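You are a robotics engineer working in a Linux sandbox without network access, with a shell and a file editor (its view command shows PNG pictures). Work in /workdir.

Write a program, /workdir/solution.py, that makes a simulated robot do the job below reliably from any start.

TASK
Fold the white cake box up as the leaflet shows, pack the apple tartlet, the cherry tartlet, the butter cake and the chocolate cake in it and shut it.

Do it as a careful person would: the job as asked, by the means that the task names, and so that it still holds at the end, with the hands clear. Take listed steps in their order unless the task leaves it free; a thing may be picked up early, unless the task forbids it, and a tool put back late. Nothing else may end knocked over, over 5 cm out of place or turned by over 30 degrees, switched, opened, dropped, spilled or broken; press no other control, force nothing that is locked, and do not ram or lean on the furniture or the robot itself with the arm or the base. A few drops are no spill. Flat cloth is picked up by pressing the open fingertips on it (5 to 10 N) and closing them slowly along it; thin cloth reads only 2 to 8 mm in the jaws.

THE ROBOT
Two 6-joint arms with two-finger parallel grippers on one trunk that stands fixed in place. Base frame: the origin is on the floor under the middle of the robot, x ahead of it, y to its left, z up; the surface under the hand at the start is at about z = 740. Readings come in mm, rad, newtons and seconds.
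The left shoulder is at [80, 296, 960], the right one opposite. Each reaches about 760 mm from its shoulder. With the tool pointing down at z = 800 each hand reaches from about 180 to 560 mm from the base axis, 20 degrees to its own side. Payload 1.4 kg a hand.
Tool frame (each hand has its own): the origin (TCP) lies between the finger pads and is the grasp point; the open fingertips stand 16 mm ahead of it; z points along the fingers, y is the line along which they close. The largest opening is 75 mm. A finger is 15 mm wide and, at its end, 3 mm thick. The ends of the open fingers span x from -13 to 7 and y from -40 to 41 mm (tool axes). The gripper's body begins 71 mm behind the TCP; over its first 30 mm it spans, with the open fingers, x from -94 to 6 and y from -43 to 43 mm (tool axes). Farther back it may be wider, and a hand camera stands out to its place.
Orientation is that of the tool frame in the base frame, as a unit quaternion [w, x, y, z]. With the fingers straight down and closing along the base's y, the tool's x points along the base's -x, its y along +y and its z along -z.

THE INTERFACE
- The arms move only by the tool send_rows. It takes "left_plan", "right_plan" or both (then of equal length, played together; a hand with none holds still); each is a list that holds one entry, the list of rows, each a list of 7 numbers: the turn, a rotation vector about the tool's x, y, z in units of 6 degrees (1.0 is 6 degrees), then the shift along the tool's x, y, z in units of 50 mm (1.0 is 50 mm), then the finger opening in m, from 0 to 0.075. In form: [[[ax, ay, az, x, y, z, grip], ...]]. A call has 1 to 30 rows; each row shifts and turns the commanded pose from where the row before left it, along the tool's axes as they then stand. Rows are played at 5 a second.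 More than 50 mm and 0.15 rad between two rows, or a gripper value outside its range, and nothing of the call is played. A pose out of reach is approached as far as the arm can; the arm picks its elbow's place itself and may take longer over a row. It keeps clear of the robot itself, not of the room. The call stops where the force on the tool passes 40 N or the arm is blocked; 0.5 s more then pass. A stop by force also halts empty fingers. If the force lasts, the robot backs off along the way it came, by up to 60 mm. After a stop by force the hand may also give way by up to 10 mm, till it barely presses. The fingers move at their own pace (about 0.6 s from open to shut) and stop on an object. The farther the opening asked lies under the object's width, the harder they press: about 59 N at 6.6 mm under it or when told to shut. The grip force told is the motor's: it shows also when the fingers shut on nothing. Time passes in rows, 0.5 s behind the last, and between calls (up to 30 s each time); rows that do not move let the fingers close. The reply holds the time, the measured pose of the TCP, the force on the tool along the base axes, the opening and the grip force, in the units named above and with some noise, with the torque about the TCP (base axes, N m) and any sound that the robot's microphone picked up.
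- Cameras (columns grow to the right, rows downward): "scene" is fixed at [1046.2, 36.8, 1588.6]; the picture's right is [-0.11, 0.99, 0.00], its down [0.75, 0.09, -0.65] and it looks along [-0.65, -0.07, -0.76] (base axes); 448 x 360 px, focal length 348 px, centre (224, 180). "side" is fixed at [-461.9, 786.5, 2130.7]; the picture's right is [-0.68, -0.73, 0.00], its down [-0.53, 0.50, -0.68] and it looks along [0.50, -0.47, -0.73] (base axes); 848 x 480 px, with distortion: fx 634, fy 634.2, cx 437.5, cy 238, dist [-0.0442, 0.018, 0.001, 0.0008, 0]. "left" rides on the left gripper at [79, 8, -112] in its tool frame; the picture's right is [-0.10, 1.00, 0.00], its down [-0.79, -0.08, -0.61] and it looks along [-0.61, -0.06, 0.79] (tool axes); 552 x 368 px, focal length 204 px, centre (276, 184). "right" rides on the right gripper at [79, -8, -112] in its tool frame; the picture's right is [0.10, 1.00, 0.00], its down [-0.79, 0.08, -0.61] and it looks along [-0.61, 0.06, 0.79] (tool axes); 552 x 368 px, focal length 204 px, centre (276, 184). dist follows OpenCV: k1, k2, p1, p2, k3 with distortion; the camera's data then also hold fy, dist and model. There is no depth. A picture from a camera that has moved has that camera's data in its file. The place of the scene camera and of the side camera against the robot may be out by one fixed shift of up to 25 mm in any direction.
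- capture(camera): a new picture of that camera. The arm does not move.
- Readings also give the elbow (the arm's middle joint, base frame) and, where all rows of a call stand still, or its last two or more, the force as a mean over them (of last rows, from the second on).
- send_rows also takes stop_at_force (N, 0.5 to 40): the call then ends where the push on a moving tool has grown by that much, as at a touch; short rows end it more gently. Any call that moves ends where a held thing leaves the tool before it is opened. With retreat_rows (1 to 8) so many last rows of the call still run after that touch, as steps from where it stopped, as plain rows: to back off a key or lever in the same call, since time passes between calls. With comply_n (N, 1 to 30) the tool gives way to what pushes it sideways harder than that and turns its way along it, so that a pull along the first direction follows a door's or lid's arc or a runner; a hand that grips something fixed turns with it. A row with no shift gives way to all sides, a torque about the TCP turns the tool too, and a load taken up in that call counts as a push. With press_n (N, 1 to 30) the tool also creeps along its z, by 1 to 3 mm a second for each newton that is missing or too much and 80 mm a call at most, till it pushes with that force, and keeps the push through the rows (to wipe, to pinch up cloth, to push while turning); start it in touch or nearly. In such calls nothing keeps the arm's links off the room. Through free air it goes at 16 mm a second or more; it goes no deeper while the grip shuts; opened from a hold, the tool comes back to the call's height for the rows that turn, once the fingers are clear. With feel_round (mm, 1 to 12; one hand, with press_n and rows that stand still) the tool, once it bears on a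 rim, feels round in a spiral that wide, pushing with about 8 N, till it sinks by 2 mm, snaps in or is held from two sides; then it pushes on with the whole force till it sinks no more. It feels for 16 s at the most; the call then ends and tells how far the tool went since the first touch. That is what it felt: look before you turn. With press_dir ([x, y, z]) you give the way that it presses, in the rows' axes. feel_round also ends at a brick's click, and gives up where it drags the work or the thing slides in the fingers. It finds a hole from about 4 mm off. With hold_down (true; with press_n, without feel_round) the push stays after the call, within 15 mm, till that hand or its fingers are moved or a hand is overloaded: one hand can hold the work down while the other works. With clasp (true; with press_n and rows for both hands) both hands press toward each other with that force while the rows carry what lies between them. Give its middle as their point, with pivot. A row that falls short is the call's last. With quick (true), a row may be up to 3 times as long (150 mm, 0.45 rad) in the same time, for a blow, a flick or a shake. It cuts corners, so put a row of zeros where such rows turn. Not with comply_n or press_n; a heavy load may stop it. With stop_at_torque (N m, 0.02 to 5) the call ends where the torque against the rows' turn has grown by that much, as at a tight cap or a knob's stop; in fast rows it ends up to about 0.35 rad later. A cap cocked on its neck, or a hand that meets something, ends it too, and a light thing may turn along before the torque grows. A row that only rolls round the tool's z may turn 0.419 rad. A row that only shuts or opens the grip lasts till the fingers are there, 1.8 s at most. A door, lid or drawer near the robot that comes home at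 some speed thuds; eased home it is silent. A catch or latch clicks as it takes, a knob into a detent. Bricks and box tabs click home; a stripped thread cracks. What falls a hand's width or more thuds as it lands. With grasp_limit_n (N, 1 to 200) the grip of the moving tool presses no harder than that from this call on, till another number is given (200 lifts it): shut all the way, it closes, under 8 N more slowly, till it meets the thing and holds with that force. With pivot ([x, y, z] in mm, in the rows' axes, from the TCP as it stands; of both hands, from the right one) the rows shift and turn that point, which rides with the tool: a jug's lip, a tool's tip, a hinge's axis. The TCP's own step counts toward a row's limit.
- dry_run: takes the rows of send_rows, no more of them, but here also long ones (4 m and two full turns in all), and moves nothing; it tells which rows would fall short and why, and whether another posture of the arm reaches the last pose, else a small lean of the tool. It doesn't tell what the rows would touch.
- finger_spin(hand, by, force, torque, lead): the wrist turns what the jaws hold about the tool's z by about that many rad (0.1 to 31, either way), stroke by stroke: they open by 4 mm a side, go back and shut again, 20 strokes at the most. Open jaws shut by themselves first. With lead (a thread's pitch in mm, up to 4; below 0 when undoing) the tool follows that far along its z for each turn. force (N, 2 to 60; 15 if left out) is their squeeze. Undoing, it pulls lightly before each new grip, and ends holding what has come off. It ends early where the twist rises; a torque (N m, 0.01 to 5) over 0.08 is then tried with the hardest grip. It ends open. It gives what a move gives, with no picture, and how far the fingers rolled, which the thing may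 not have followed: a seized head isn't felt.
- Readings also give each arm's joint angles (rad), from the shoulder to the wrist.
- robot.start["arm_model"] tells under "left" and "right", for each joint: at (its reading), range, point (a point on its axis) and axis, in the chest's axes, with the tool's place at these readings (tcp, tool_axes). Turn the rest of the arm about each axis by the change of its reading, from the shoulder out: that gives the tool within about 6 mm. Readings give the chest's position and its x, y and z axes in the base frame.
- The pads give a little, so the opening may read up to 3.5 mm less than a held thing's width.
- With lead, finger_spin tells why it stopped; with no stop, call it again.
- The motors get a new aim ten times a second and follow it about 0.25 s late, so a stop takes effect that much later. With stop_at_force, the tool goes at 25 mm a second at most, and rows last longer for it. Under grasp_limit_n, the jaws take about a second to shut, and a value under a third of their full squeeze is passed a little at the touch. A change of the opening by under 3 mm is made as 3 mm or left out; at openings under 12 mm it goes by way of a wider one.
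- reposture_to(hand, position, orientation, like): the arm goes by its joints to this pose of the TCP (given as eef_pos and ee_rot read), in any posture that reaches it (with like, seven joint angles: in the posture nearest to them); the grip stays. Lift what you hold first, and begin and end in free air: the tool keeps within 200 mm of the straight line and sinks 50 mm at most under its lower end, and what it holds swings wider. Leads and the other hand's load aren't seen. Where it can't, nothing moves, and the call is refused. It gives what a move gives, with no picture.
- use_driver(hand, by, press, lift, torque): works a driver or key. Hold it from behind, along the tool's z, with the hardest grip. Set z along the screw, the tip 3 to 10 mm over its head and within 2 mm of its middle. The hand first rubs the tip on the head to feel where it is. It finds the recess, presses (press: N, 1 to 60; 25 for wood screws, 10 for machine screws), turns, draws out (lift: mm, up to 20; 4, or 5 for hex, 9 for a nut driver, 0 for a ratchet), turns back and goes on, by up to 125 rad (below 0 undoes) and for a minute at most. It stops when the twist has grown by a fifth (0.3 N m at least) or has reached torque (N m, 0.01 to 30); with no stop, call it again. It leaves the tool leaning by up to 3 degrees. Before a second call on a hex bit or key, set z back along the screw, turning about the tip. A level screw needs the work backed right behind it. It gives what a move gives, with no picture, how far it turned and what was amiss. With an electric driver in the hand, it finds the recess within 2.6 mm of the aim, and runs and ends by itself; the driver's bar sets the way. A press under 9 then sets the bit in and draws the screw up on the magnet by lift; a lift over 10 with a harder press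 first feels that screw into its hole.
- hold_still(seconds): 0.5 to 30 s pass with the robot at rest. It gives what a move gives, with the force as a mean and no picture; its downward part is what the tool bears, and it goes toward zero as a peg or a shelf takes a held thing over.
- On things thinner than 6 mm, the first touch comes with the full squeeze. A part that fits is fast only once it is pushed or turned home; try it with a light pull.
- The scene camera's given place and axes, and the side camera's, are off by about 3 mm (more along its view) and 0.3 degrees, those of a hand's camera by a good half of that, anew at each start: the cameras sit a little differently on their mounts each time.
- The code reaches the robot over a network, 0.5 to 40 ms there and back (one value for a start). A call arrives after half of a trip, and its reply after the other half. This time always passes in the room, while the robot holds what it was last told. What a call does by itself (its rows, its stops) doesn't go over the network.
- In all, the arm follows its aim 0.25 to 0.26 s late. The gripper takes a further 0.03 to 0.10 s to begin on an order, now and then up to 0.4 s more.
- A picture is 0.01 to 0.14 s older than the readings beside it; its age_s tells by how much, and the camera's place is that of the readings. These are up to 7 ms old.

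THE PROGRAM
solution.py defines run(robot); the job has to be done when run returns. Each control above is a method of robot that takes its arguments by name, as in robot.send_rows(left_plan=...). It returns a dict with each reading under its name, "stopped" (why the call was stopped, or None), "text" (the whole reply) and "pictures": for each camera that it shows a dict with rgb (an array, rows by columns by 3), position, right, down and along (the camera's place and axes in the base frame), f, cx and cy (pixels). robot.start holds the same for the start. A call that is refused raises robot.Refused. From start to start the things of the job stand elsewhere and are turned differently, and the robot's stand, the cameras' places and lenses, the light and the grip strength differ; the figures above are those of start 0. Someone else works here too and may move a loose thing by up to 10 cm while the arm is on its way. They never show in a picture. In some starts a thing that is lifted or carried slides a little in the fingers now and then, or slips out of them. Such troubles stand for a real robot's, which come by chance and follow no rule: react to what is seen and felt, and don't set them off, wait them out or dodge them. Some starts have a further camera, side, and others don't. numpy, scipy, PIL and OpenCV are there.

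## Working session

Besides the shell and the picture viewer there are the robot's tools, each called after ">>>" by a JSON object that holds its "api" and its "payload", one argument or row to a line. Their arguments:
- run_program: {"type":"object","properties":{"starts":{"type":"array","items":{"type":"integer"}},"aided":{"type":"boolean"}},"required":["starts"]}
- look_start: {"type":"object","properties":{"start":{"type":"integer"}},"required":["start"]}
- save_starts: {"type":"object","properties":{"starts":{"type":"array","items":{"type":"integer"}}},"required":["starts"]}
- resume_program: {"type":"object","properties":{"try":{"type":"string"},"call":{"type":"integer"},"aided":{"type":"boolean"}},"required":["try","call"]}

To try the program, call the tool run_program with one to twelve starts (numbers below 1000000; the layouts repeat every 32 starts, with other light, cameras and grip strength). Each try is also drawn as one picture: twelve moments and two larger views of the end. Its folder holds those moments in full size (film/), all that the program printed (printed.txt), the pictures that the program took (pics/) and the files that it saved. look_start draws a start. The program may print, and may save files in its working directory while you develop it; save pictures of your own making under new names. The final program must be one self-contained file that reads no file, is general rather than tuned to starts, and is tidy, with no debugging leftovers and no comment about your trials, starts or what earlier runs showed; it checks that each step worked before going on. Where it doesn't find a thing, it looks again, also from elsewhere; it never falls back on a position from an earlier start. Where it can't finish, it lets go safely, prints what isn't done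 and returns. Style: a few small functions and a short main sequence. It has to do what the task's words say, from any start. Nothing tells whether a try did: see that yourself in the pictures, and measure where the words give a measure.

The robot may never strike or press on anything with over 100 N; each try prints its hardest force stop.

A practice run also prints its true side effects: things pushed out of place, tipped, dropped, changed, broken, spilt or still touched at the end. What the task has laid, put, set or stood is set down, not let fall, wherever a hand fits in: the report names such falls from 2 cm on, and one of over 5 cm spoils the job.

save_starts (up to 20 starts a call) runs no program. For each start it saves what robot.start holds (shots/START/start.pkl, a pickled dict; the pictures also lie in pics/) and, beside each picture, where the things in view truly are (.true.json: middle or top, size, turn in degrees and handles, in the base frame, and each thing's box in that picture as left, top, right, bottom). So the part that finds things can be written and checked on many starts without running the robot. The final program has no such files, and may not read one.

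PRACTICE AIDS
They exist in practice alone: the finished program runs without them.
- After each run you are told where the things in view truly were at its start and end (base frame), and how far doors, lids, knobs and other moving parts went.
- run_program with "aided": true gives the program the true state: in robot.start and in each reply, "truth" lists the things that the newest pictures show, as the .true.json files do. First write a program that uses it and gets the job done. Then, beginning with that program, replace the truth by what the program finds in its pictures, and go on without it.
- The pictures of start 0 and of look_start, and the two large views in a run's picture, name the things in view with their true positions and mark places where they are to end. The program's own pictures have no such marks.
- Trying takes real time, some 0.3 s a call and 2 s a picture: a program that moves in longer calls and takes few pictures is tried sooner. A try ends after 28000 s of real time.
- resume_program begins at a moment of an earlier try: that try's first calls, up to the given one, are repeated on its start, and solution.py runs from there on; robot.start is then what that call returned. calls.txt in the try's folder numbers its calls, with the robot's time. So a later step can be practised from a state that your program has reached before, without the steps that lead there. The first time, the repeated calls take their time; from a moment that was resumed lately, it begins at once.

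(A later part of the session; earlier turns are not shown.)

```bash
cd /workdir && cat src/h_fold.py
```

```text
# For sides and wings: the points of the edge to take, where to hold for prying and for bending, and places that suit.
FLAPS = {'side': ([(134, y) for y in (0, 30, -30, 55, -55)], [(103, y) for y in (0, -35, 35)],
                  list(itertools.product((-15, -40), (0, -45, 45))), [(400, 0, -90)]),
         'wing': ([(121.5, y) for y in (190, 176, 210)], [(99, 190), (99, 165)],
                  list(itertools.product((-15, -45), (135, 170, 205))), [(345, 0, -90)])}


CHILDREN = {side: [name for name in PANELS if PANELS[name][0] == side] for side in SIDES}


def rubbing(rig, panel, states, roll):
    """Ways for the inner face of one finger to take a point of a panel's edge along through the states."""
    hand, kind = panel.split()
    width, out = 45, np.cross(Z, PANELS[panel][2])
    frames = [panel_poses(np.eye(4), {**rig.angles, **angles})[panel] for angles in states]
    picks = np.unique(np.linspace(0, len(states) - 1, 2 + len(states) // 15).astype(int))
    scenes = {k: rig.scene([panel] if roll > 10 else PANELS, **states[k]) for k in picks}
    finger = unit(Z + np.tan(np.radians(roll)) * out)
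    along = np.array([F[:3, :3] @ out for F in frames])
    past = np.cross(finger, along) @ PANELS[panel][2]
    inward = -np.where(past[:, None] > 0, along, finger)
    for (cost, (x, y)), lean, flip in itertools.product(enumerate(FLAPS[kind][0]), (0, -15, 15, -30, 30, -42, 42), (1, -1)):
        R = facing(np.tan(np.radians(roll)) * Z - out, -Z, lean, flip)
        arc = np.array([apply(F, [SIGN[hand] * x, y, -SKIN]) for F in frames])
        first = min((arc[0, 2] - 5 * abs(R[2, 0])) / finger[2], 12)
        overlap = np.interp(np.maximum.accumulate(past), (0, 0.4), (first, 12 - 5 * abs(R[2, 0])))
        tips = arc + overlap[:, None] * inward
        foot, *path = (tool_at(tip, R, TIP - flip * width / 2 * Y) for tip in [[*(tips[0] + 13 * out)[:2], 5 * abs(R[2, 0])], *tips])
        stations = [(pose(14 * out + 30 * Z) @ path[0], 0), (foot, 0)] + [(path[k], k) for k in scenes]
        for arm in rig.arms:
            yield arm, abs(lean) / 4 + cost, [(rig.box @ T, width, scenes[k]) for T, k in stations], foot, path, out, along


def engage(rig, option, force, down):
    """Feel for the table beside the panel's edge, and bring the fingertip against the edge. Returns its path, set to the table's height as felt."""
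    arm, _, stations, foot, path, out, _ = option
    rig.travel(arm, *stations[0][:2])
    rig.look(arm)
    steer(rig, arm, [(pose(up * Z) @ foot, -press * Z) for up, press in ((18, 0), (9, 0), (4, 0), (1, 1), (0, 3), (0, 5), (0, 5))])
    felt = apply(arm.true(), TIP)[2] - apply(arm.true(arm.aim), TIP)[2]; log('   felt', felt)
    path = [pose(felt * Z) @ T for T in path]
    steer(rig, arm, [(pose(off * out) @ path[0], -inward * out - down * Z) for off, inward in (
        (12, 0), (11, 0), (7, 1), (3, 1.5), *((0, inward) for inward in np.linspace(1.5, force, 4)))]); peek(rig, 'edge', arm)
    return path


def pry(rig, panel):
    """Hold a panel down and tip the rest of the blank up by the opposite edge, so that the panel stays a little raised."""
    hand, kind = panel.split()
    s, (_, spots, _, wishes) = SIGN[hand], FLAPS[kind]
    states = [{'roll': -s * by, panel: by} for by in np.r_[0:6:0.75, 6:43:2]]
    option = held_down(rig, 'pry up the ' + panel, lambda: rubbing(rig, f'{OPPOSITE[hand]} {kind}', states, 8), [(s * x, y) for x, y in spots], 26, wishes, states, Y)
    arm, *_, out, along = option
    path = engage(rig, option, 7, 3)
    steer(rig, arm, list(zip(path, 1.2 * np.cross(PANELS[panel][2], -along) - 7 * along))); peek(rig, 'top', arm)
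    down = path[:12:-1]
    steer(rig, arm, [(T, -press * out) for T, press in zip(down, np.linspace(6, 2, len(down)))]
          + [(pose(off * out + up * Z) @ path[12], NO_PUSH) for off, up in ((0, -2), (4, -2), (10, -2), (20, -2), (20, 10))])
    let_go(rig); peek(rig, 'pried', arm)
    rig.expect({panel: 5, f'{OPPOSITE[hand]} {kind}': rig.angles.get(f'{OPPOSITE[hand]} {kind}', 0)}, 6)
    inspect(rig, panel, f'{OPPOSITE[hand]} {kind}')


def bend(rig, panel):
    """Push a raised panel over with a fingertip, well past upright, and let its crease set there."""
    hand, kind = panel.split()
    (_, _, spots, wishes), now, top, force = FLAPS[kind], rig.angles[panel], 160 if kind == 'side' else 155, 4.3
    bends = np.r_[np.arange(now, 40, 2.5), np.arange(top, max(40, now), -4)[::-1]]
    option = held_down(rig, 'bend the ' + panel, lambda: rubbing(rig, panel, [{panel: a} for a in bends], 25), [(SIGN[hand] * x, y) for x, y in spots], 26, wishes, crease=Y)
    arm, *_, out, along = option
    normal = np.cross(PANELS[panel][2], along)
    ways = normal * np.interp(bends, (65, 90), (1, 1.33))[:, None] - along * np.interp(bends, (9, 65), (1.5, 0))[:, None]
    taut = np.interp(bends, (now, 1 + abs(now) / KEEPS), (np.interp(now, (15, 40), (1, 0.2)), 1))
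    path = engage(rig, option, np.interp(now, (10, 30, 50), (5.5, 2.5, 1)), np.interp(now, (8, 14), (2, 0)))
    cuts = np.unique(np.r_[0, np.searchsorted(bends, (60, 90, 120, 140)), len(bends)])
    for start, end in zip(cuts, cuts[1:]):
        for k in (start, end - 1, end - 1):
            steer(rig, arm, list(zip(path[k:end], force * (taut[:, None] * ways)[k:end])))
            lag = arm.lag(rig.box[:3, :3] @ normal[end - 1]); log('   at', bends[end - 1], 'force', force, 'lag', lag)
            # At the end a side's ears come up against the flat walls, and how far it gets depends on the force.
            jammed = kind == 'side' and end == len(bends)
            force = ((12 if now < 70 else 15) - lag) / 1.33 if jammed else max(force + 0.6 * lag, 4.3 if bends[end - 1] < 110 else 3)
            if lag < 1.5 and not jammed:
                break
    peek(rig, f'bent {force:.1f}', arm)
    rig.wait(6)
    rest = KEEPS * top
    back = np.flatnonzero(bends > rest - 8)[::-2]
    steer(rig, arm, [(path[k], force * ways[k] * max(0, bends[k] - rest) / (top - rest)) for k in back]
          + [(pose(off * out + up * Z) @ path[back[-1]], NO_PUSH) for off, up in ((6, 4), (12, 15), (15, 30), (15, 45))])
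    let_go(rig); peek(rig, 'set', arm)
    rig.expect({panel: 86 if kind == 'side' else rest, **dict.fromkeys(CHILDREN.get(panel, ()), -12)}, 8)
    inspect(rig, panel, *CHILDREN.get(panel, ()))


def tuck(rig, ear):
    """Pinch an ear and twist it in, well past square, and let its crease set there."""
    side, s = PANELS[ear][0], SIGN[ear.split()[0]]
    upright = min(rig.angles[side], 90)
    spots = list(itertools.product((0, -60 * s), (-150, -100, -45, 0, 45, 100, 150, 200)))
    now, leans = {**rig.angles, side: min(rig.angles[side], 86)}, [a + b for a in (-90, 90) for b in (0, -10, 10, -20, 20, -30, 30)]
    ways = lambda: ((arm, cost + (156 - top) / 2, *rest) for top in (156, 151, 105)[:2 + (now[ear] < -5)] for ahead in (10, 30, 50)
                    for arm, cost, *rest in pinching(rig, ear, [(112, 102), (109, 115)], leans, sweep({**now, ear: now[ear] + ahead}, {ear: top})))
    grasp = held_down(rig, 'fold the ' + ear, ways, spots, 14, [(390, 0, -105), (340, 0, -10)])
    arm, first, top = grasp[0], grasp[5][0][ear], grasp[5][-1][ear]
    pinch(rig, grasp)
    follow(rig, grasp, {ear: top}); peek(rig, 'bent', arm)
    rig.wait(6)
    follow(rig, grasp, {ear: max(KEEPS * top, first)})
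    release(rig, arm, STRADDLE + max(0, first - KEEPS * top))
    let_go(rig); peek(rig, 'folded', arm)
    rig.expect({ear: KEEPS * top, side: upright}, 2)
    rig.look(arm, (2, 1))


def tip_forward(rig, front):
    """Hold the front wall down and tip the box up by a side, so that the wall stays raised."""
    states = sweep({**rig.angles, front: 0}, {'pitch': 46, front: 46})
    ways = lambda: (way for hand in SIGN for way in pinching(rig, hand + ' side', [(110, 20), (110, 45), (110, 58)], range(-50, 51, 10), states, states[0]))
    grasp = held_down(rig, 'tip the box forward', ways, list(itertools.product((0, -35, 35, -68, 68), (-108,))), 20, [(480, 0, -70), (420, 0, -50), (400, 0, -25)], states)
    arm = grasp[0]
    rig.expect({front: 0}, 2)
    pinch(rig, grasp)
    follow(rig, grasp, {'pitch': 46, front: 46}, push=3 * Z); peek(rig, 'tipped', arm)
    rig.wait(4)
    follow(rig, grasp, {'pitch': 27, front: 27}, push=Z)
    let_go(rig)
    follow(rig, grasp, {'pitch': 0})
    release(rig, arm); peek(rig, 'down', arm)
    rig.expect({front: 18}, 8)
    inspect(rig, front)


CHAIN = 'front', 'top', 'inner'


def rolling(state, x, R, flip):
    """The back of one finger behind the inner wall's edge, while the other opens to come down outside: pose, push, opening."""
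    F, total = panel_poses(np.eye(4), state)['inner'], sum(state.values())
    roll, width = turn(X, np.interp(state['front'], (45, 90), (6, 0))), np.interp(total, (110, 145), (12, 48))
    finger = roll @ unit([0, 0.21, 1])
    inward = F[:3, 1] if np.cross(finger, F[:3, 1])[0] > 0 else -finger
    tip = apply(F, [x, -174.5 if x else -171.5, -SKIN]) + ((17 if x else 14) - 5 * abs(R[2, 0])) * inward
    force = np.interp(total, (45, 103, 115, 190, 195), (2.6, 2.2, 4.6, 5.4, 7))
    return tool_at(tip, roll @ R, TIP + flip * (width / 2 + 2) * Y), force * (F[:3, 2] + np.interp(total, (55, 85), (1, 0)) * F[:3, 1]), width


def straddling(state, x, R, flip):
    """A finger on either side of a wall that has been rolled over before: pose, push, opening."""
    width, edge = np.interp(state['front'], (55, 90), (75, 56)), apply(panel_poses(np.eye(4), state)['front'], [x, -121, -SKIN])
    return tool_at([x, edge[1], np.clip(edge[2] - 10, 5, 25)], R, TIP - flip * width / 2 * Y), 4 * Y, width


def closing(rig, hand, states):
    """Ways to take the front wall through the states with the hand set like that, and then to stand astride it on the floor."""
    scenes = {k: rig.scene(('floor', *CHAIN), **states[k]) for k in np.linspace(0, len(states) - 1, 7).astype(int)}
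    for x, lean, flip in itertools.product((0, 45, -45), (0, -15, 15, -30, 30, -40, 40), (1, -1)):
        R = facing(Y, -Z, lean, flip)
        rows = [(T, min(1, k / 5) * push, width) for k, state in enumerate(states) for T, push, width in [hand(state, x, R, flip)]]
        home = tool_at([x, -70.5, 3.5 + 5 * abs(R[2, 0])], R)
        stations = [(pose([0, -14, up]) @ rows[0][0], 0) for up in (42, 0)] + [(rows[k][0], k) for k in scenes] + [(home, len(rows) - 1)]
        for arm in rig.arms:
            yield arm, abs(lean) / 4, [(rig.box @ T, rows[k][2], scenes[k], rig.box[:3, :3] @ rows[k][1]) for T, k in stations], rows, home


def roll_over(rig):
    """Push the front wall up and the inner wall over the ears, and squeeze the two together."""
    now = [rig.angles.get(name, 0) for name in CHAIN]
    hand, stops = (rolling, [(min(now[0] + 18, 90), 7, 6), (90, 7, 6), (90, 90, 10), (90, 90, 25)]) if sum(now[1:]) < 75 else (straddling, [(90, 0, 0)])
    states = sweep(*(dict(zip(CHAIN, np.maximum(stop, now))) for stop in [now, *stops]), step=3.5)
    spots = list(itertools.product((-40, -20, 0, 20, 40), (20, 42)))
    arm, _, stations, rows, home = held_down(rig, 'roll the front wall over', lambda: closing(rig, hand, states), spots, 17, [(400, -30, -45), (400, 0, -25)], crease=X)
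    rig.travel(arm, *stations[0][:2])
    rig.look(arm); peek(rig, 'behind', arm)
    steer(rig, arm, [(pose([0, y, z]) @ rows[0][0], *rows[0][1:]) for y, z in ((-14, 27), (-14, 12), (-14, 0), (-10, 0), (-5, 0))] + rows); peek(rig, 'rolled', arm)
    top = (rows[-1][0] - home)[2, 3]
    steer(rig, arm, [(pose([0, 13, up]) @ home, [0, 2, -force], 36) for up, force in [(top, 8)] * 2 + [(up, 9) for up in np.linspace(top, 0, 12)] + [(0, 3)]]); peek(rig, 'down', arm)
    steer(rig, arm, [(pose(max(w - 10, 0) / 2 * Y) @ home, [0, 2, -1], w) for w in (32, 28, 24, 20, 16, 12, 8, 4, 0, 0, 0)]); peek(rig, 'squeezed', arm)
    let_go(rig)
    rig.expect(dict.fromkeys(CHAIN, 90), 1)
    return arm, home


def seat(rig, arm, home):
    """Grip the double wall lightly and push down, so that one finger drags the inner wall along, till both tabs have clicked."""
    force = min(26, arm.strength(arm.aim, -Z))
    for up in (8, 8, 12, 8, 12, 8):
        T = pose(up * Z) @ home
        if rig.clicks < 2:
            steer(rig, arm, [(T, NO_PUSH, 13)] * 3, grasp_limit_n=200)
            steer(rig, arm, [(T, -part * force * Z, 0) for part in (0, 0, 0, 0, 0, 0, 0.2, 0.4, 0.6, 0.8, 0.9, 1, 1, 1, 0.7, 0.4, 0.2, 0, 0)], grasp_limit_n=12); peek(rig, 'seated', arm)
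    steer(rig, arm, [(pose(up * Z) @ home, NO_PUSH, w) for up, w in ((8, 13), (8, 18), (10, 24), (25, 24), (40, 24), (55, 24), (68, 24))], grasp_limit_n=200); peek(rig, f'standing {rig.clicks}', arm)


def locking(rig):
    """Ways to set the shut fingertips crosswise on the front wall."""
    scene = rig.scene(DOUBLE)
    for arm, x, lean, flip in itertools.product(rig.arms, (0, 35, -35), range(-30, 31, 10), (1, -1)):
        T = tool_at([x, -68, 50], turn(Y, lean) @ facing(X, -Z, 0, flip))
        force = min(30, arm.strength(arm.joints(rig.box @ T), -Z))
        yield arm, abs(lean) / 3 + abs(x) / 10 + 30 - force, [(rig.box @ pose(up * Z) @ T, 0, scene) for up in (40, 0)], T, force


def lock(rig, tabs):
    """Press on top of the front wall, so that its tabs go right home."""
    arm, _, stations, T, force = arrange(rig, 'press the tabs home', lambda least: first(rig.ranked(locking(rig), least=least)), [(400, -30, -45)])
    rig.make_room(rig.other(arm))
    rig.travel(arm, *stations[0][:2])
    rig.look(arm)
    steer(rig, arm, [(pose(up * Z) @ T, NO_PUSH) for up in (30, 20, 12, 6, 2)] + [(T, -part * force * Z) for part in (0.1, 0.25, 0.45, 0.65, 0.85, 1)]); peek(rig, 'pressed', arm)
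    rig.wait(3)
    steer(rig, arm, [(pose(up * Z) @ T, -part * force * Z) for up, part in ((0, 0.6), (0, 0.3), (0, 0), (15, 0), (40, 0))]); peek(rig, f'locked {rig.clicks}', arm)
    rig.look(arm, (2, 1))
    rig.angles[tabs] += 1


def close_front(rig, tabs):
    """Make the front wall double, with its tabs in their slots."""
    arm, home = roll_over(rig)
    seat(rig, arm, home)
    rig.angles[tabs] = min(rig.clicks, 2)
    if rig.clicks < 2:
        raise Trouble('the tabs have not clicked')
    rig.look(arm, (4, 2))


def braced(rig, holds, state):
    """The holds, checked also against where the other hand takes the box."""
    scene = rig.scene(DOUBLE, **state)
    return [(arm, cost, stations + [(*stations[2][:2], scene)], *rest) for arm, cost, stations, *rest in holds]


def fold_flap(rig, flap):
    """One hand tips the box by its front wall so that the other can take the flap by one end, stand the lid up with it, and fold it."""
    tipped = {**rig.angles, 'pitch': 26}
    states = sweep(tipped, {'pitch': 0, 'back': 50}, {'back': 90}, {'back': 55}, {flap: 106})
    ways = lambda: (way for s in (1, -1) for way in pinching(rig, flap, [(-s * 56, 285)], s * np.arange(40, 111, 10), states, tipped, 60))
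    holds = lambda _: braced(rig, pinching(rig, 'front', [(x, 95, 3.5) for x in (0, 55, -55)], range(-45, 46, 15), sweep(rig.angles, tipped)), {'back': 90, 'lid': 10})
    grasp, hold = arrange(rig, 'fold the flap', lambda least: best_pair(rig, ways(), holds, least), [(390, 0, -75), (400, 0, -45), (400, 0, -15)], states)
    arm = grasp[0]
    rig.make_room(arm)
    pinch(rig, hold)
    follow(rig, hold, {'pitch': 28}, push=-1.5 * Z); peek(rig, 'tipped', hold[0])
    carried(rig, hold); log('   carried', rig.place, rig.angles['pitch'])
    pinch(rig, grasp, look=False)
    follow(rig, grasp, {'pitch': 0, 'back': 50}, {'back': 92}, push=2, helper=hold); peek(rig, 'upright', arm)
    rig.wait(6)
    follow(rig, grasp, {'back': 55}, helper=hold)
    follow(rig, grasp, {flap: 106}, push=-1.2); peek(rig, 'bent', arm)
    rig.wait(4)
    follow(rig, grasp, {flap: 61})
    release(rig, arm); peek(rig, 'free', arm)
    carried(rig, hold)
    release(rig, hold[0])
    rig.expect({'back': 40}, 8)
    survey(rig, ['back', flap])
```

```bash
cd /workdir && cat src/i_pack.py src/j_shut.py src/k_main.py; cat dev/main.py; cat tools/b2.sh tools/r.sh
```

```text
BERTHS = [(-35, 31, 21), (35, 31, 21), (-35, -28, 21), (35, -28, 21)]
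CAKE = np.array([(17 * np.cos(a), 17 * np.sin(a), -9) for a in np.radians(range(0, 360, 60))])


def packed(rig):
    """The tops of the cakes that are seen in the box, in its frame, and of the others."""
    tops = np.array(spot_cakes(rig))
    local = apply(inv(rig.box), tops)
    inside = np.all(np.abs(local[:, :2]) < (78, 62), 1)
    return list(local[inside]), list(tops[~inside])


def cake_blocks(tops):
    return [block(on_table(*top[:2], yaw), (-24, -14, 0), (24, 14, top[2] - TABLE)) for top in tops for yaw in (0, 60, 120)]


def gripping(arm, top, lean, width, scene):
    """Ways for the fingers to stand on either side of a cake, leaned that much about the line along which they close."""
    for yaw in range(-105, 106, 15):
        T = tool_at(top - (15 - lean / 12) * Z, arm.leaning(top, lean, yaw, yaw), TIP + (lean / 4.5 - 5) * X)
        yield arm, abs(yaw) / 40, [(pose(up * Z) @ T, width, scene) for up in (TABLE + 78 - top[2], 25, 0)], top


def packing(rig, inside, outside, least):
    """For each cake outside: what stands round it, the way to take it, and the way to set it in the box with the same lean."""
    inside, scene, boards, plans = [apply(rig.box, top) for top in inside], rig.scene(['floor']), rig.low, []
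    for k, top in enumerate(outside):
        rig.low, ways = cake_blocks(inside + outside[k + 1:]), []
        berths = [berth for berth in apply(rig.box, BERTHS) if all(np.linalg.norm((berth - other)[:2]) > 42 for other in inside)]
        for arm, lean in itertools.product(rig.arms, (0, 10, 20, 28, 35, 42)):
            for score, take in rig.ranked(gripping(arm, top, lean, 75, scene))[:1]:
                sets = ((arm, cost + n / 2, *rest) for n, berth in enumerate(berths) for _, cost, *rest in gripping(arm, berth, lean, 60, scene))
                ways += [(min(score, 12) + 2 * other - lean / 10, take, put) for other, put in rig.ranked(sets, least=least)[:1]]
        if ways:
            plans.append((rig.low, *max(ways, key=lambda way: way[0])[1:]))
            inside.append(plans[-1][2][3])
    rig.low = boards
    return len(plans) == len(outside) and plans


def take(rig, option):
    """Come over a cake, look where it is till the hand is right above it, grip it lightly and lift it."""
    arm, _, ((above, *_), _, (T, *_)), top = option
    rig.make_room(rig.other(arm))
    rig.travel(arm, above, 75)
    shift, off = np.zeros(3), np.full(3, 9)
    for _ in range(3):
        if np.linalg.norm(off) > 6:
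            rig.go(arm, pose(shift + 32 * Z) @ T, step=10)
            view = rig.snap(arm); note_cake(rig, view, top)
            off = min((seen - top - shift for *_, seen in view.cakes(top)), key=np.linalg.norm, default=np.full(3, 99)); log('  cake off', off)
            if np.linalg.norm(off) > 25:
                raise Trouble('a cake is not where it was')
            shift += off
    T = pose(shift) @ T
    rig.move(arm, [pose(up * Z) @ T for up in (32, 26, 20, 14, 9, 5, 2, 0)]); peek(rig, 'round', arm)
    rig.move(arm, [T] * 3, 0, grasp_limit_n=3.5); peek(rig, 'gripped', arm)
    if not 40 < arm.width < 58:
        raise Trouble('missed a cake')
    arm.load, arm.source = np.c_[apply(inv(T), top + shift + CAKE), np.full(len(CAKE), 9)], T
    rig.go(arm, pose(shift) @ above, step=8); peek(rig, 'lifted', arm)


def carry(rig, arm, T):
    """Take a cake straight across if that way is free."""
    way = arm.joints(np.array(line(arm.true(arm.aim), T, 20)))
    if rig.margin(arm, way, arm.width, rig.scene(), rig.body(rig.other(arm))).min() > 0:
        rig.go(arm, T, step=20)
    else:
        rig.travel(arm, T)


def set_down(rig, arm, T):
    rig.move(arm, [pose(up * Z) @ T for up in (54, 47, 40, 33, 26, 19, 12, 7, 3, 1, 0, -1)]); peek(rig, 'set', arm)
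    arm.load = NO_LOAD
    rig.move(arm, [T] * 3 + line(T, pose(60 * Z) @ T, 8), 60, grasp_limit_n=200); peek(rig, 'left', arm)


def pack(rig, _):
    """Set each cake that is still outside on a free part of the box's floor, and count them again."""
    inside, outside = packed(rig)
    plans = arrange(rig, 'pack the cakes', lambda least: packing(rig, inside, outside, least), [(390, 0, -75), (400, 0, -15)])
    box, boards = rig.box, rig.low
    for rig.low, grasp, (arm, _, stations, berth) in plans:
        log('plan pack', arm.name, grasp[3].round(), apply(inv(box), berth).round(), 'lean', np.degrees(np.arccos(-stations[0][0][2, 2])))
        take(rig, grasp)
        carry(rig, arm, rig.box @ inv(box) @ stations[0][0])
        rig.look(arm); peek(rig, 'over', arm)
        set_down(rig, arm, rig.box @ inv(box) @ stations[-1][0]); log('   cakes', true_cakes(rig))
    rig.low = boards
    rig.angles['cakes'] = len(packed(rig)[0])


LID = 'back', 'lid', 'flap', 'right wing', 'left wing', 'right back ear', 'left back ear'
BEAK = turn(X, 45) @ np.c_[Y, X, -Z]
CUP, POKE = 50, 26  # How far from their creases the lid and the flap are pushed.
FED = {'back': 88, 'lid': 67, 'flap': 101}, {'lid': 80}


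def cupping(state, lean, flip, spare=0):
    """The open hand with one fingertip on the lid and, once that is well over, the other behind the back wall: pose, opening, lever."""
    F = panel_poses(np.eye(4), state)['lid']
    lever, angle = np.interp(state['back'] + state['lid'], (95, 130), (118, CUP)), np.radians(max(state['lid'], 55))
    span = CUP * np.sin(angle) + 2, CUP * np.cos(angle) + 15
    R = turn(X, -np.degrees(np.arctan2(span[1], span[0]))) @ facing(Y, -Z, lean, flip)
    width = min(np.hypot(*span) + spare, 75)
    return tool_at(apply(F, [0, 120.7 + lever, -SKIN - 5 * abs(R[2, 0])]), R, TIP - flip * width / 2 * Y), width, lever


def shutting(rig, states):
    """Ways to bring the lid over."""
    scenes = {k: rig.scene(LID, **states[k]) for k in np.linspace(0, len(states) - 1, 8).astype(int)}
    for arm, lean, flip in itertools.product(rig.arms, (0, -12, 12, -24, 24), (1, -1)):
        stations = [(*cupping(states[k], lean, flip, 20)[:2], scenes[k]) for k in scenes]
        stations = [(pose([0, 30, up]) @ stations[0][0], *stations[0][1:]) for up in (45, 0)] + stations
        yield arm, abs(lean) / 3, [(rig.box @ T, *rest) for T, *rest in stations], (lean, flip)


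def poking(state, rest):
    """The shut fingers, set steeper than they rest, with their foremost corner against the flap."""
    F = panel_poses(np.eye(4), state)['flap']
    return tool_at(apply(F, [0, 259 + POKE, -SKIN]), rest[:3, :3] @ turn(Y, -20), [6, 0, 16])


def tucking(rig, lids, flaps):
    """Ways for the shut fingers to lie on the front wall while the lid comes over, and then to push the flap in."""
    scenes = [rig.scene(DOUBLE, **state) for state in lids[::5]]
    for arm, swivel in itertools.product(rig.arms, (0, 10, -10, 20, -20)):
        T = tool_at([0, -70.5, 48], turn(Z, swivel) @ BEAK, [-10, 0, 10])
        stations = [(pose([0, -20, 40]) @ T, scenes[0])] + [(pose(6 * Z) @ T, scene) for scene in scenes]
        stations += [(pose([0, -20, 45]) @ poking(flaps[0], T), scenes[-1])]
        stations += [(poking(state, T), rig.scene(('lid', 'flap', *DOUBLE), **state)) for state in flaps[::5]]
        yield arm, abs(swivel) / 4, [(rig.box @ T, 0, scene) for T, scene in stations], T


def bring_over(rig, arm, style, lids):
    """Push the back wall up and the lid over, with as much force as the fingertip turns out to need, and set the other behind the wall."""
    start, more = cupping(lids[0], *style, 20)[0], 0
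    steer(rig, arm, [(pose([0, y, z]) @ start, NO_PUSH, 75) for y, z in ((30, 30), (30, 15), (30, 0), (20, 0), (10, 0))])
    for part in [*np.array_split(lids, 4), lids[-1:]]:
        rows = []
        for state in part:
            T, width, lever = cupping(state, *style, 20)
            normal = panel_poses(np.eye(4), state)['lid'][:3, 2]
            moment = 200 * min(1, 0.2 + (state['back'] + state['lid'] - lids[0]['back'] - lids[0]['lid']) / 40)
            rows.append((T, (moment / (lever + 47 * (state['back'] < 90)) + more) * normal, width))
        steer(rig, arm, rows)
        more = np.clip(more + 0.6 * arm.lag(rig.box[:3, :3] @ normal), -2, 3); log('   more', more)
    peek(rig, 'over', arm)
    steer(rig, arm, [(T, rows[-1][1], width) for T, width, _ in (cupping(state, *style, spare) for spare in (12, 8, 4, 0, 0))])
    rig.angles = state; peek(rig, 'cupped', arm)


def rim_height(rig, arm, loose):
    """Look how the lid stands, and tell how high its front edge is."""
    if not rig.search(arm, loose, []):
        raise Trouble('the lid is not to be seen')
    return apply(panel_poses(np.eye(4), rig.angles)['lid'], 259 * Y)[2]


def feed_in(rig, arm, style, helper, rest):
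    """One hand pushes the flap in while the other lowers the lid, till the flap is behind the front wall."""
    sent = rig.angles['lid']
    rig.travel(helper, rig.box @ pose([0, -20, 45]) @ poking(rig.angles, rest))
    rim_height(rig, helper, ['lid', 'flap'])
    seen, B, more = rig.angles, rig.box[:3, :3], np.zeros(3)
    ahead, states = np.clip(sent - seen['lid'], -6, 6), sweep(seen, *FED, step=3)
    steer(rig, helper, [(pose([0, -by, 2.5 * by]) @ poking(seen, rest), NO_PUSH) for by in (14, 10, 7, 4, 2)]); peek(rig, 'touch', helper)

    def rows(state, fade=1, off=0):
        frames = panel_poses(np.eye(4), state)
        poke = 170 / POKE * (state['flap'] - seen['flap']) / (103 - seen['flap']) * frames['flap'][:3, 2] + more
        push = np.interp(state['flap'] + state['lid'], (0, 150, 170), (2, 2, 5.5)) * frames['lid'][:3, 2]
        T, width, _ = cupping({'back': 90, 'lid': state['back'] + state['lid'] - 90 + ahead}, *style)
        return ((rig.box @ T, width, B @ [0, min(push[1], -0.7 * fade * poke[1]), push[2]]),
                (rig.box @ pose([0, -off, 0]) @ poking(state, rest), 0, fade * B @ poke))

    def play(steps):
        rig.together({hand: tuple(zip(*column)) for hand, column in zip((arm, helper), zip(*steps))})

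    for n, part in enumerate(np.array_split(states, 7) + [states[-1:] * 2] * 4):
        play([rows(state) for state in part])
        rig.angles = part[-1]; peek(rig, f'flap {more}', helper)
        if n >= 6 and rim_height(rig, helper, ['lid']) < 84:
            break
        more += [0, *(0.5 * helper.lag(B @ way) for way in (Y, Z))] if n < 6 else [0, 0.7, -0.7]
    else:
        raise Trouble('the flap does not go in')
    play([rows(states[-1], fade, off) for fade, off in ((0.6, 0), (0.3, 2), (0, 5), (0, 12), (0, 20), (0, 30))]); peek(rig, 'out', helper)


def shut(rig, _):
    """Bring the lid over while the box is held by its front wall, feed the flap in and press the lid home."""
    lids = sweep({'lid': 0, **rig.angles}, {'back': 90, 'lid': max(8, rig.angles.get('lid', 0))}, {'lid': 58}, step=4)
    flaps = sweep(lids[-1], *FED, step=3)
    plan = lambda least: best_pair(rig, shutting(rig, lids + flaps[::3]), lambda _: tucking(rig, lids, flaps), least)
    (arm, _, stations, style), (helper, _, posts, rest) = arrange(rig, 'shut the lid', plan, [(390, 0, 0), (460, 0, 0)])
    rig.make_room(arm)
    rig.travel(helper, *posts[0][:2])
    rig.look(helper)
    steer(rig, helper, [(pose(up * Z) @ rest, NO_PUSH) for up in (30, 20, 12, 6, 2)] + [(rest, -force * Z) for force in (2, 5, 8, 10)]); peek(rig, 'holding', helper)
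    rig.travel(arm, *stations[0][:2])
    bring_over(rig, arm, style, lids)
    steer(rig, helper, [(rest, -5 * Z)] + [(pose([0, y, z]) @ rest, NO_PUSH) for y, z in ((0, 0), (0, 5), (-15, 8), (-30, 8), (-45, 8))])
    feed_in(rig, arm, style, helper, rest)
    T = pose([0, 16, 2]) @ rest
    rig.go(helper, rig.box @ pose([0, -45, 45]) @ T)
    steer(rig, helper, [(pose([0, y, z]) @ T, -force * Z) for y, z, force in (
        (-20, 45, 0), (0, 45, 0), (0, 35, 0), (0, 26, 1), (0, 18, 3), (0, 10, 4), (0, 4, 5), (0, 0, 7), (0, 0, 12))]); peek(rig, 'home', helper)
    rig.go(arm, backed(arm.true(arm.aim), 50), 75)
    rig.wait(8)
    steer(rig, helper, [(pose(z * Z) @ T, -force * Z) for z, force in ((0, 8), (0, 4), (0, 0), (5, 0), (15, 0), (30, 0), (50, 0))]); peek(rig, 'shut', helper)
    rig.angles.update(back=88, lid=93, flap=86)
    survey(rig, ['back', 'lid'])


RAISED, UPRIGHT = 5.5, 76
# The steps in the leaflet's order: what to do, to which part, and how far that part has got when it is done.
STEPS = [*((pry, side, RAISED) for side in SIDES), *((bend, side, 81) for side in SIDES),
         *((tuck, f'{hand} {end} ear', UPRIGHT) for hand in SIGN for end in ('front', 'back')),
         (tip_forward, 'front', 12), (close_front, 'tabs', 2), (lock, 'tabs', 3),
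         *((pry, wing, RAISED) for wing in WINGS), *((bend, wing, UPRIGHT) for wing in WINGS),
         (fold_flap, 'flap', 20), (pack, 'cakes', 4), (shut, 'lid', 76)]
LOOSE = {**{side: [side, *ears] for side, ears in CHILDREN.items()}, 'tabs': CHAIN, 'flap': LID[:3], 'cakes': (), 'lid': LID[:3]}


def withdraw(rig):
    """Let go of everything without harm; a cake goes back where it came from."""
    for arm in sorted(rig.arms, key=lambda arm: arm is rig.holder):
        with contextlib.suppress(Trouble):
            if len(arm.load):
                carry(rig, arm, pose(54 * Z) @ arm.source)
                set_down(rig, arm, arm.source)
            elif arm.true()[2, 3] < TABLE + 170:
                release(rig, arm, min(75, arm.width + 24), grasp_limit_n=200)
    rig.holder, rig.lost, rig.angles = None, True, {name: a for name, a in rig.angles.items() if name not in MOVES}


def achieve(rig, action, part, enough):
    """Try a step till it has worked, and tell whether it has. After trouble everything is looked at afresh."""
    for rig.tries in range(7):
        try:
            if rig.lost:
                survey(rig, LOOSE.get(part, [part]))
            if rig.angles.get(part, 0) < enough:
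                log('STEP', action.__name__, part, rig.reply.get('t', '')); save(rig, f'{rig.robot.calls:03d}')
                action(rig, part)
            if rig.angles.get(part, 0) >= enough:
                return True
            log('TROUBLE', 'only', rig.angles.get(part, 0))
        except Trouble as trouble:
            log('TROUBLE', trouble)
            withdraw(rig)
    return False


def work(rig, steps):
    left = list(itertools.dropwhile(lambda step: achieve(rig, *step), steps))
    with contextlib.suppress(Trouble):
        rig.clear()
    for action, part, _ in left:
        print('Not done:', action.__name__.replace('_', ' '), part)


def run(robot):
    work(Rig(robot), STEPS)
def run(robot):
    work(Rig(Count(robot)), STEPS)
#!/bin/bash
cd /workdir; cat src/[a-k]_*.py src/dbg.py "$@" > solution.py; python3 -c "import solution"
#!/bin/bash
# r.sh 046_start20/17 "[('shut','lid')]"
cd /workdir; echo "RESUME, ONLY = '$1', ${2:-None}" > /tmp/res.py; tools/b2.sh /tmp/res.py dev/r.py; grep "SAVED $(basename $1) " runs/$(dirname $1)/log.txt
```

```bash
cd /workdir && cat src/dbg.py dev/r.py; cat tools/R tools/V; cat tools/ed.py; cat tools/dry.py; cat tools/fitcol4.py; nproc; free -g
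```

```text
import pickle
np.set_printoptions(precision=1, suppress=True, linewidth=190)
def log(*a):
    print(*[round(float(v), 1) if isinstance(v, (float, np.floating)) else v for v in a], file=open('log.txt', 'a'))
NAMES = {'front wall': 'front', 'wall top': 'top', 'inner wall': 'inner', 'back wall': 'back', 'lid flap': 'flap', 'right lid wing': 'right wing', 'left lid wing': 'left wing'}
def true_angles(tr):
    return {NAMES.get(t['name'][15:], t['name'][15:]): t['now'] for t in tr or [] if 'now' in t}
def true_box(tr):
    for t in tr or []:
        if t['name'] == 'white cake box': return np.array([*t['centre'], t['yaw'], t['tilt']])
def short(k): return ''.join(w[0] for w in k.split()) + ('' if ' ' in k else k[1:3])
def brief(a):
    return ' '.join(short(k) + f'={v:.1f}' for k, v in sorted(a.items()) if abs(v) > 1.6)
def record(rig, view, C, S, free, fit):
    n = rig.robot.calls
    pickle.dump(dict(pic=view.pic, C=C, S=S, free=free, angles=dict(rig.angles), truth=rig.truth, place=rig.place.copy(), pose=view.pose), open(f'look{n:03d}.pkl', 'wb'))
    ta = true_angles(rig.truth)
    log(f'  look{n}', *getattr(view, 'stats', ()), *((fit[0], ' '.join(f"{short(k)}:{fit[2][k]:.0f}~{fit[3][k]:.0f}/{ta.get(k, 0):.0f}" for k in free if free[k] > 2.4 or abs(fit[2][k] - ta.get(k, fit[2][k])) > 4), 'BELIED' * int(view.belies(inv(nudge(C, fit[0])), fit[2], np.eye(4)))) if fit else ['none']))
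def truth_now(rig, cam):
    rig.truth = rig.robot.capture(camera=cam).get('truth')
def peek(rig, tag, arm, cam=None):
    truth_now(rig, cam or arm.name); B = inv(rig.box)
    a, c = apply(B @ arm.true(), TIP), apply(B @ arm.true(arm.aim), TIP)
    log(f' {rig.robot.calls}', tag, 'off', a - c, np.degrees(rotvec((B @ arm.true())[:3, :3] @ (B @ arm.true(arm.aim))[:3, :3].T)), 'F', B[:3, :3] @ arm.force, 'w', arm.width, rig.reply[arm.name + '_grip_force'], 'oF', B[:3, :3] @ rig.other(arm).force,
        '|', true_box(rig.truth), brief(true_angles(rig.truth)), *rig.robot.heard); rig.robot.heard.clear()
def save(rig, name):
    d = {k: v for k, v in rig.__dict__.items() if k not in ('robot', 'reply', 'view', 'last', 'eyes')}
    d['arms'] = [a.__dict__ for a in rig.arms]; d['holder'] = rig.holder and rig.holder.name
    d['calls'] = rig.robot.calls
    pickle.dump(d, open(name + '.pkl', 'wb'))
    log('SAVED', name, 'at call', rig.robot.calls)
class Count:
    def __init__(self, robot, n=0):
        self.r, self.calls, self.start, self.Refused = robot, n, robot.start, robot.Refused
        self.heard = []
    def __getattr__(self, k):
        def f(**kw):
            self.calls += 1
            r = getattr(self.r, k)(**kw)
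            self.heard += [f'{key}={v}' for key, v in r.items() if not key.startswith(('left', 'right', 'chest')) and key not in ('t', 'text', 'pictures', 'truth', 'stops so far', 'stopped') and v and not key.startswith('stopped')]
            return r
        return f
def load(robot, f):
    d = pickle.load(open('/workdir/runs/' + f + '.pkl', 'rb'))
    rig = Rig.__new__(Rig)
    rig.__dict__.update(d)
    rig.robot = robot and Count(robot, d['calls'])
    rig.arms = []
    for a in d['arms']:
        arm = Arm.__new__(Arm); arm.load = NO_LOAD; arm.__dict__.update(a); rig.arms.append(arm)
    rig.holder = {a.name: a for a in rig.arms}.get(d['holder'])
    rig.__dict__.setdefault('tall', []); rig.__dict__.setdefault('low', list(d.get('things', {}).values())); rig.__dict__.setdefault('table', None)
    for k, v in dict(doubt={}, tries=0, lost=False).items(): rig.__dict__.setdefault(k, v)
    start = pickle.load(open('/workdir/shots/0/start.pkl', 'rb')); rig.eyes = {}
    for arm in rig.arms:
        arm.__dict__.setdefault('beyond', arm.aim); rig.eyes[arm] = rig.view(Arm(start, arm.name), start)
    rig.reply = robot and robot.start; rig.__dict__.setdefault('force', 0)
    return rig
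def true_things(rig, start):
    import json, glob
    th = {t['name']: t for f in glob.glob(f'/workdir/shots/{start % 32}/pics/*.true.json') for t in json.load(open(f))['things']}
    rig.place = np.array([*th['white cake box']['centre'][:2], th['white cake box']['yaw']])
    for pair in (('apple tartlet', 'cherry tartlet'), ('butter cake', 'chocolate cake')):
        a, b = (np.array(th[n]['centre'][:2]) for n in pair)
        rig.low.append(block(on_table(*(a + b) / 2, np.degrees(np.arctan2(*(b - a)[::-1]))), (-88, -48, 0), (88, 48, 28)))
def cheat(rig, cam='scene'):
    truth_now(rig, cam); a = true_angles(rig.truth); rig.angles.update(a); log('  cheat', true_box(rig.truth), brief(a))

def begin(robot):
    """A rig placed by the true positions of the layout that the start's truth matches."""
    import json, glob
    rig = Rig(Count(robot))
    tb = true_box(robot.start['truth'])
    def dist(n):
        for f in glob.glob(f'/workdir/shots/{n}/pics/*.true.json'):
            b = true_box(json.load(open(f))['things'])
            if b is not None: return np.abs(b - tb).sum()
    rig.layout = min(range(32), key=dist)
    true_things(rig, rig.layout)
    return rig
def why(rig, option, others=()):
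    arm, out = option[0], {}
    for i, (T, width, scene, *_) in enumerate(option[2]):
        q = arm.joints(T); fingers, hand, links, hull = arm.balls(q, width, T); body = np.r_[hand, links]; things = [*STAND, *rig.tall, *rig.low]
        sl = np.degrees(np.r_[np.minimum(q - arm.range[:, 0], arm.range[:, 1] - q), q[2] - 0.45])
        parts = {f'J{sl.argmin() + 1}': 2.5 * sl.min(), 'body-things': room(body, [TOP, *things]) - 5, 'body-box': room(body, scene[0]) - 5, 'fing-things': room(fingers, things) - 3, 'fing-box': 4 * room(fingers, scene[1]),
                 'fing-table': 4 * (min(fingers[:, 2] - fingers[:, 3]) - TABLE + 7), 'self': apart(body[:len(HAND)], body[len(HAND) + 4:]) + 10, 'stand': room(hull, STAND) - 10}
        if len(others): parts.update({'other': apart(hull, others) - 15})
        for k, v in parts.items():
            if v < out.get(k, (20,))[0]: out[k] = round(v), i
    return out
def whynot(rig, options, others=(), n=6):
    rows = [(o, why(rig, o, others)) for o in options]
    rows.sort(key=lambda r: -min([v[0] for v in r[1].values()], default=20))
    for o, w in rows[:n]: print(o[0].name, round(o[1], 1), w)
    return [r[0] for r in rows]
def note_views(rig, views):
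    pickle.dump(dict(views=[(v.pic, v.pose) for v in views], place=rig.place, angles=rig.angles), open(f'views{rig.robot.calls:03d}.pkl', 'wb'))
    log('survey', rig.place, true_box(rig.truth), 'low', len(rig.low), 'tall', len(rig.tall))
def true_cakes(rig):
    B = inv(on_table(*true_box(rig.truth)[[0, 1, 3]])) if true_box(rig.truth) is not None else np.eye(4)
    return [(t['name'][:4], apply(B, t['centre']).round(), t.get('tilt')) for t in rig.truth or [] if t['name'].endswith(('tartlet', 'cake'))]
def note_cake(rig, view, top):
    pickle.dump(dict(pic=view.pic, pose=view.pose, truth=rig.truth, top=top), open(f'cake{rig.robot.calls:03d}.pkl', 'wb'))

def harmless(f):
    def g(*a, **k):
        try: return f(*a, **k)
        except Exception as e: log('DEBUG ERROR', f.__name__, repr(e))
    return g
record, peek, save, note_views, true_cakes, note_cake = map(harmless, (record, peek, save, note_views, true_cakes, note_cake))
def run(robot):
    rig = load(robot, RESUME)
    if isinstance(ONLY, list):
        for action, part in ONLY:
            log('STEP', action, part); globals()[action](rig, part); save(rig, action)
    else:
        work(rig, STEPS[ONLY or 0:])
#!/usr/bin/env python3
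"""R NNN: one line or so per start of a run."""
import sys, glob, re, os
n = sys.argv[1] if sys.argv[1:] else sorted(os.listdir('/workdir/runs'))[-1][:3]
for d in sorted(glob.glob(f'/workdir/runs/{n}_*'), key=lambda d: int(d.split('start')[1])):
    L = open(d + '/log.txt').read().splitlines() if os.path.exists(d + '/log.txt') else []
    out, step = [], ''
    for l in L:
        if l.startswith('STEP'): step = ' '.join(l.split()[1:-1])
        if l.startswith('SAVED'): num = l.split()[1]
        if l.startswith('TROUBLE'): out.append(f'[{num if step else ""} {step}: {l[8:]}]')
        if 'DEBUG ERROR' in l: out.append(l[:80])
    pr = open(d + '/printed.txt').read().strip().splitlines() if os.path.exists(d + '/printed.txt') else []
    print(d.split('start')[1], 'steps', sum(l.startswith('STEP') for l in L), 'moves', sum(l.startswith('plan move') for l in L), 'stops', sum(l.startswith('STOP') and 'left the tool' not in l for l in L), 'short', sum(l.startswith('SHORT') for l in L), ' '.join(out)[:600], '|', (pr[0] + ' .. ' + pr[-1] if pr else '')[:150])
#!/bin/bash
# V run_start from to [width]: log lines between two SAVED marks
awk -v a="SAVED $2" -v b="SAVED $3" 'index($0,a){p=1} index($0,b){p=0} p' /workdir/runs/$1/log.txt | /workdir/tools/F ${4:-200}
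import re
def sub(f, a, b):
    f = '/workdir/src/' + f + '.py'
    s = open(f).read(); assert s.count(a) == 1, (f, s.count(a), a); open(f, 'w').write(s.replace(a, b))
def func(f, name, new, indent=''):
    """Replace a function (or a method, with indent) by new text."""
    f = '/workdir/src/' + f + '.py'
    s = open(f).read()
    m = re.search(rf'^{indent}def {name}\(.*?\n(?=^{indent}def |^\S|\Z)', s, re.S | re.M)
    tail = m[0][len(m[0].rstrip('\n')):]
    open(f, 'w').write(s[:m.start()] + (new.strip('\n') + tail if new else '') + s[m.end():])
"""Run solution.run without physics: python3 tools/dry.py [-v] [-see] layouts...   (-see: with drawn pictures and the real vision code)"""
import sys, time, pickle, json, glob, os, io, contextlib
os.environ['OMP_NUM_THREADS'] = os.environ['OPENBLAS_NUM_THREADS'] = '1'
sys.path.insert(0, '/workdir')
import numpy as np, cv2, solution as S
cv2.setNumThreads(0)
from multiprocessing import Pool
CHARTS = pickle.load(open('/workdir/shots/charts.pkl', 'rb'))
V, SEE = '-v' in sys.argv, '-see' in sys.argv
NAMES = 'apple tartlet', 'cherry tartlet', 'butter cake', 'chocolate cake'
class Fake:
    Refused = Exception
    def __init__(self, n):
        self.n, self.start = n, pickle.load(open(f'/workdir/shots/{n}/start.pkl', 'rb'))
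        self.start['truth'] = [t for f in glob.glob(f'/workdir/shots/{n}/pics/*.true.json') for t in json.load(open(f))['things']]
        th = {t['name']: t for t in self.start['truth']}; b = th['white cake box']
        self.place = np.array([*b['centre'][:2], b['yaw']]); self.cakes = [np.array(th[k]['centre']) for k in NAMES]
        self.t = 0; self.pics = 0; self.held = None
    def hold_still(self, seconds): self.t += seconds; return {}
    def hear(self, *a): pass
    def capture(self, camera):
        rig = Fake.rig; self.pics += 1
        arm = {a.name: a for a in rig.arms}.get(camera, rig.arms[0]); p = dict(self.start['pictures'][arm.name])
        mount = S.inv(S.Arm(self.start, arm.name).read) @ S.View(p).pose; C = arm.read @ mount
        p.update(position=C[:3, 3], right=C[:3, 0], down=C[:3, 1], along=C[:3, 2])
        v = S.View(p); v.pose = arm.true() @ mount; img = np.zeros_like(p['rgb']); img[:] = 105, 130, 165
        for b in CHARTS[self.n % 32][2]:
            T = S.inv(np.r_[b[:, :4], [[0, 0, 0, 1]]]); img[S.draw(v.shape, [[v.pixels(S.apply(T, (b[:, 4] - 4) * [[1, 1, -.5], [1, -1, -.5], [-1, -1, -.5], [-1, 1, -.5]]))]]) > 0] = 190, 130, 70
        img[v.silhouette(rig.box if rig.table is not None else S.on_table(*self.place), rig.angles) > 0] = 190
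        for c in self.cakes:
            a = np.linspace(0, 6.28, 30); P = np.vstack([c + np.c_[25.5 * np.cos(a), 25.5 * np.sin(a), 0 * a + z] for z in (-9, 9)])
            if S.apply(S.inv(v.pose), P)[:, 2].min() > 30: cv2.fillPoly(img, [cv2.convexHull(np.int32(v.pixels(P) * 8))], (110, 45, 20), shift=3)
        p['rgb'] = img
        return {'pictures': {camera: p}}
def play(self, plans, **o):
    r = getattr(self.robot, 'r', self.robot); Fake.rig = self
    for arm, steps in plans.items():
        for q, g, p in steps:
            if arm.slack(q) < -8: raise S.Trouble(f'out of reach {arm.name} {np.degrees(q).round()} ' + '<'.join(f.name for f in __import__('traceback').extract_stack()[::-1][2:6]))
            q = np.clip(q, *arm.range.T)
            arm.aim = arm.q = q; arm.beyond = q + arm.give(q, p); arm.grip = g; arm.width = max(g, 2.2)
            if o.get('grasp_limit_n', 99) < 9 and g < 30 and not r.held:
                d = [np.linalg.norm(c - arm.true()[:3, 3]) for c in r.cakes]
                if min(d) < 20: r.held = arm, int(np.argmin(d)), S.apply(S.inv(arm.true()), r.cakes[int(np.argmin(d))])
            if r.held and r.held[0] is arm:
                r.cakes[r.held[1]] = S.apply(arm.true(), r.held[2]); arm.width = max(g, 50)
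                if g > 52: r.held = None
        arm.read = arm.chain(arm.q)
    r.t += 0.2 * len(steps) + 0.5; self.reply = {}; self.clicks += 2
    return True
S.Rig.play = play
S.Rig.hear = lambda *a: None
real_chart = S.chart
def chart(rig, views):
    if SEE: real_chart(rig, views)
    r = getattr(rig.robot, 'r', rig.robot); rig.table, tall, rig.low = CHARTS[r.n % 32]
    rig.tall = [b for b in tall if S.room(np.array([[350, 0, 800, 0]]), [b]) < 480 and -b[:, :3].T[0] @ b[:, 3] > 330]
S.chart = chart
real_inspect = S.inspect
def inspect(rig, *loose):
    a = rig.angles[loose[0]]
    rig.angles[loose[0]] = 10 if a == 5 else min(a, 96)
    if 'ear' in loose[-1]: rig.angles.update(dict.fromkeys(loose[1:], EAR))
    real_inspect(rig, *loose)
S.inspect = inspect
EAR = float(os.environ.get('EAR', -12))
if not SEE:
    class Blind: fitted = True
    S.Rig.look = lambda *a, **k: Blind
    def search(rig, arm, loose, *a): rig.doubt.update(dict.fromkeys(loose, 1)); return Blind
    S.Rig.search = search
    def survey(rig, *a):
        r = getattr(rig.robot, 'r', rig.robot); r.t += 25; r.pics += 4
        if rig.table is None: rig.place = r.place
        Fake.rig = rig; rig.reply = {}; rig.clear()
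        chart(rig, []); rig.lost = False
    S.survey = survey
    def snap(rig, arm):
        r = getattr(rig.robot, 'r', rig.robot)
        class V: cakes = staticmethod(lambda p: [(1, -k, c + 9 * S.Z) for k, c in enumerate(r.cakes) if np.linalg.norm(c - p) < 100])
        rig.last = V
        return V
    S.Rig.snap = snap
S.peek = S.cheat = S.save = S.record = S.note_views = S.note_cake = S.true_cakes = lambda *a, **k: None
def one(n):
    out = []
    S.log = lambda *a: out.append(' '.join(str(round(float(v))) if isinstance(v, (float, np.floating)) else str(v) for v in a) + f' @{time.time() - t:.0f}') if str(a[0]).startswith(('plan', 'TROUBLE')) else None
    def withdraw(rig): raise S.Trouble(out[-1][8:] + ' after ' + ' '.join(([o for o in out if o.startswith('plan')] or ['-'])[-1].split('(')[0].split()[1:]) + f' at {rig.place.round()}')
    S.withdraw = withdraw
    r = Fake(n); t = time.time(); os.chdir('/tmp'); text = io.StringIO()
    try:
        with contextlib.redirect_stdout(text): S.run(r)
        end = text.getvalue().strip().replace('\n', ' / ') or 'ok'
    except S.Trouble as e: end = 'TROUBLE ' + str(e)
    return f'{n}: {end} sim {r.t:.0f}s cpu {time.time() - t:.0f}s moves {sum(o.startswith("plan move [") for o in out)}' + (''.join('\n    ' + o for o in out) if V else '')
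if __name__ == '__main__':
    ns = [int(a) for a in sys.argv[1:] if a[0] != '-'] or range(32)
    if '-p' in sys.argv:
        import cProfile, pstats, signal
        def stop(*a): raise S.Trouble('time')
        signal.signal(signal.SIGALRM, stop); signal.alarm(150)
        cProfile.run('print(one(ns[0]))', '/tmp/prof'); pstats.Stats('/tmp/prof').sort_stats('cumtime').print_stats(38); sys.exit()
    with Pool(2) as p:
        for line in p.imap(one, ns): print(line, flush=True)
import sys; sys.path.insert(0,'/workdir')
from solution import *
st=pickle.load(open('/workdir/shots/20/start.pkl','rb'))
arms={n:Arm(st,n) for n in SIGN}
names=['jaw']*8+['cam','c1','c2','g1','g2','g3']+['body']*9+['w0','w1','w2','w3','f0','f1','f2','f3']+['u']*5
def data(f):
    pairs=[]; kinds=collections.Counter()
    for name,A,B,C,w,isb,text in pickle.load(open(f,'rb')):
        m=re.match(r"(\w+) hand would fall short: row 2 \(row 2: the arm would meet the (other arm|robot's body); short by ([\d.]+)",text)
        a,b=arms[name],arms[OPPOSITE[name]]
        if not m or text.count('would fall short')>1 or m[1]==name or m[2]!='other arm': kinds[re.sub(r'[\d.]+','',text)[:70]]+=1; continue
        L=np.linalg.norm(C[:3,3]-B[:3,3]); fr=1-float(m[3])/L
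        if fr<0.03: kinds['start']+=1; continue
        pairs.append((a,A,b,nudge(B,gap(B,C)*fr),w))
    return pairs,kinds
if __name__=='__main__':
  for f in ('/workdir/runs/032_start20/probe.pkl',sys.argv[1]):
    pairs,kinds=data(f); print(len(pairs),kinds.most_common(4)); by=collections.defaultdict(list)
    for a,A,b,B,w in pairs:
        P,Q=a.balls(a.solve(A),0,A)[3],b.balls(b.solve(B),0,B)[3]
        D=cdist(P[:,:3],Q[:,:3])-P[:,3:]-Q[:,3]; i,j=np.unravel_index(D.argmin(),D.shape); by[tuple(sorted((names[i][0],names[j][0])))].append(D.min())
    for k,v in sorted(by.items()):
        if len(v)>4: print(k,len(v),np.percentile(v,[0,10,50,90,100]))
2
               total        used        free      shared  buff/cache   available
Mem:               3           0           3           0           0           3
Swap:              0           0           0
```

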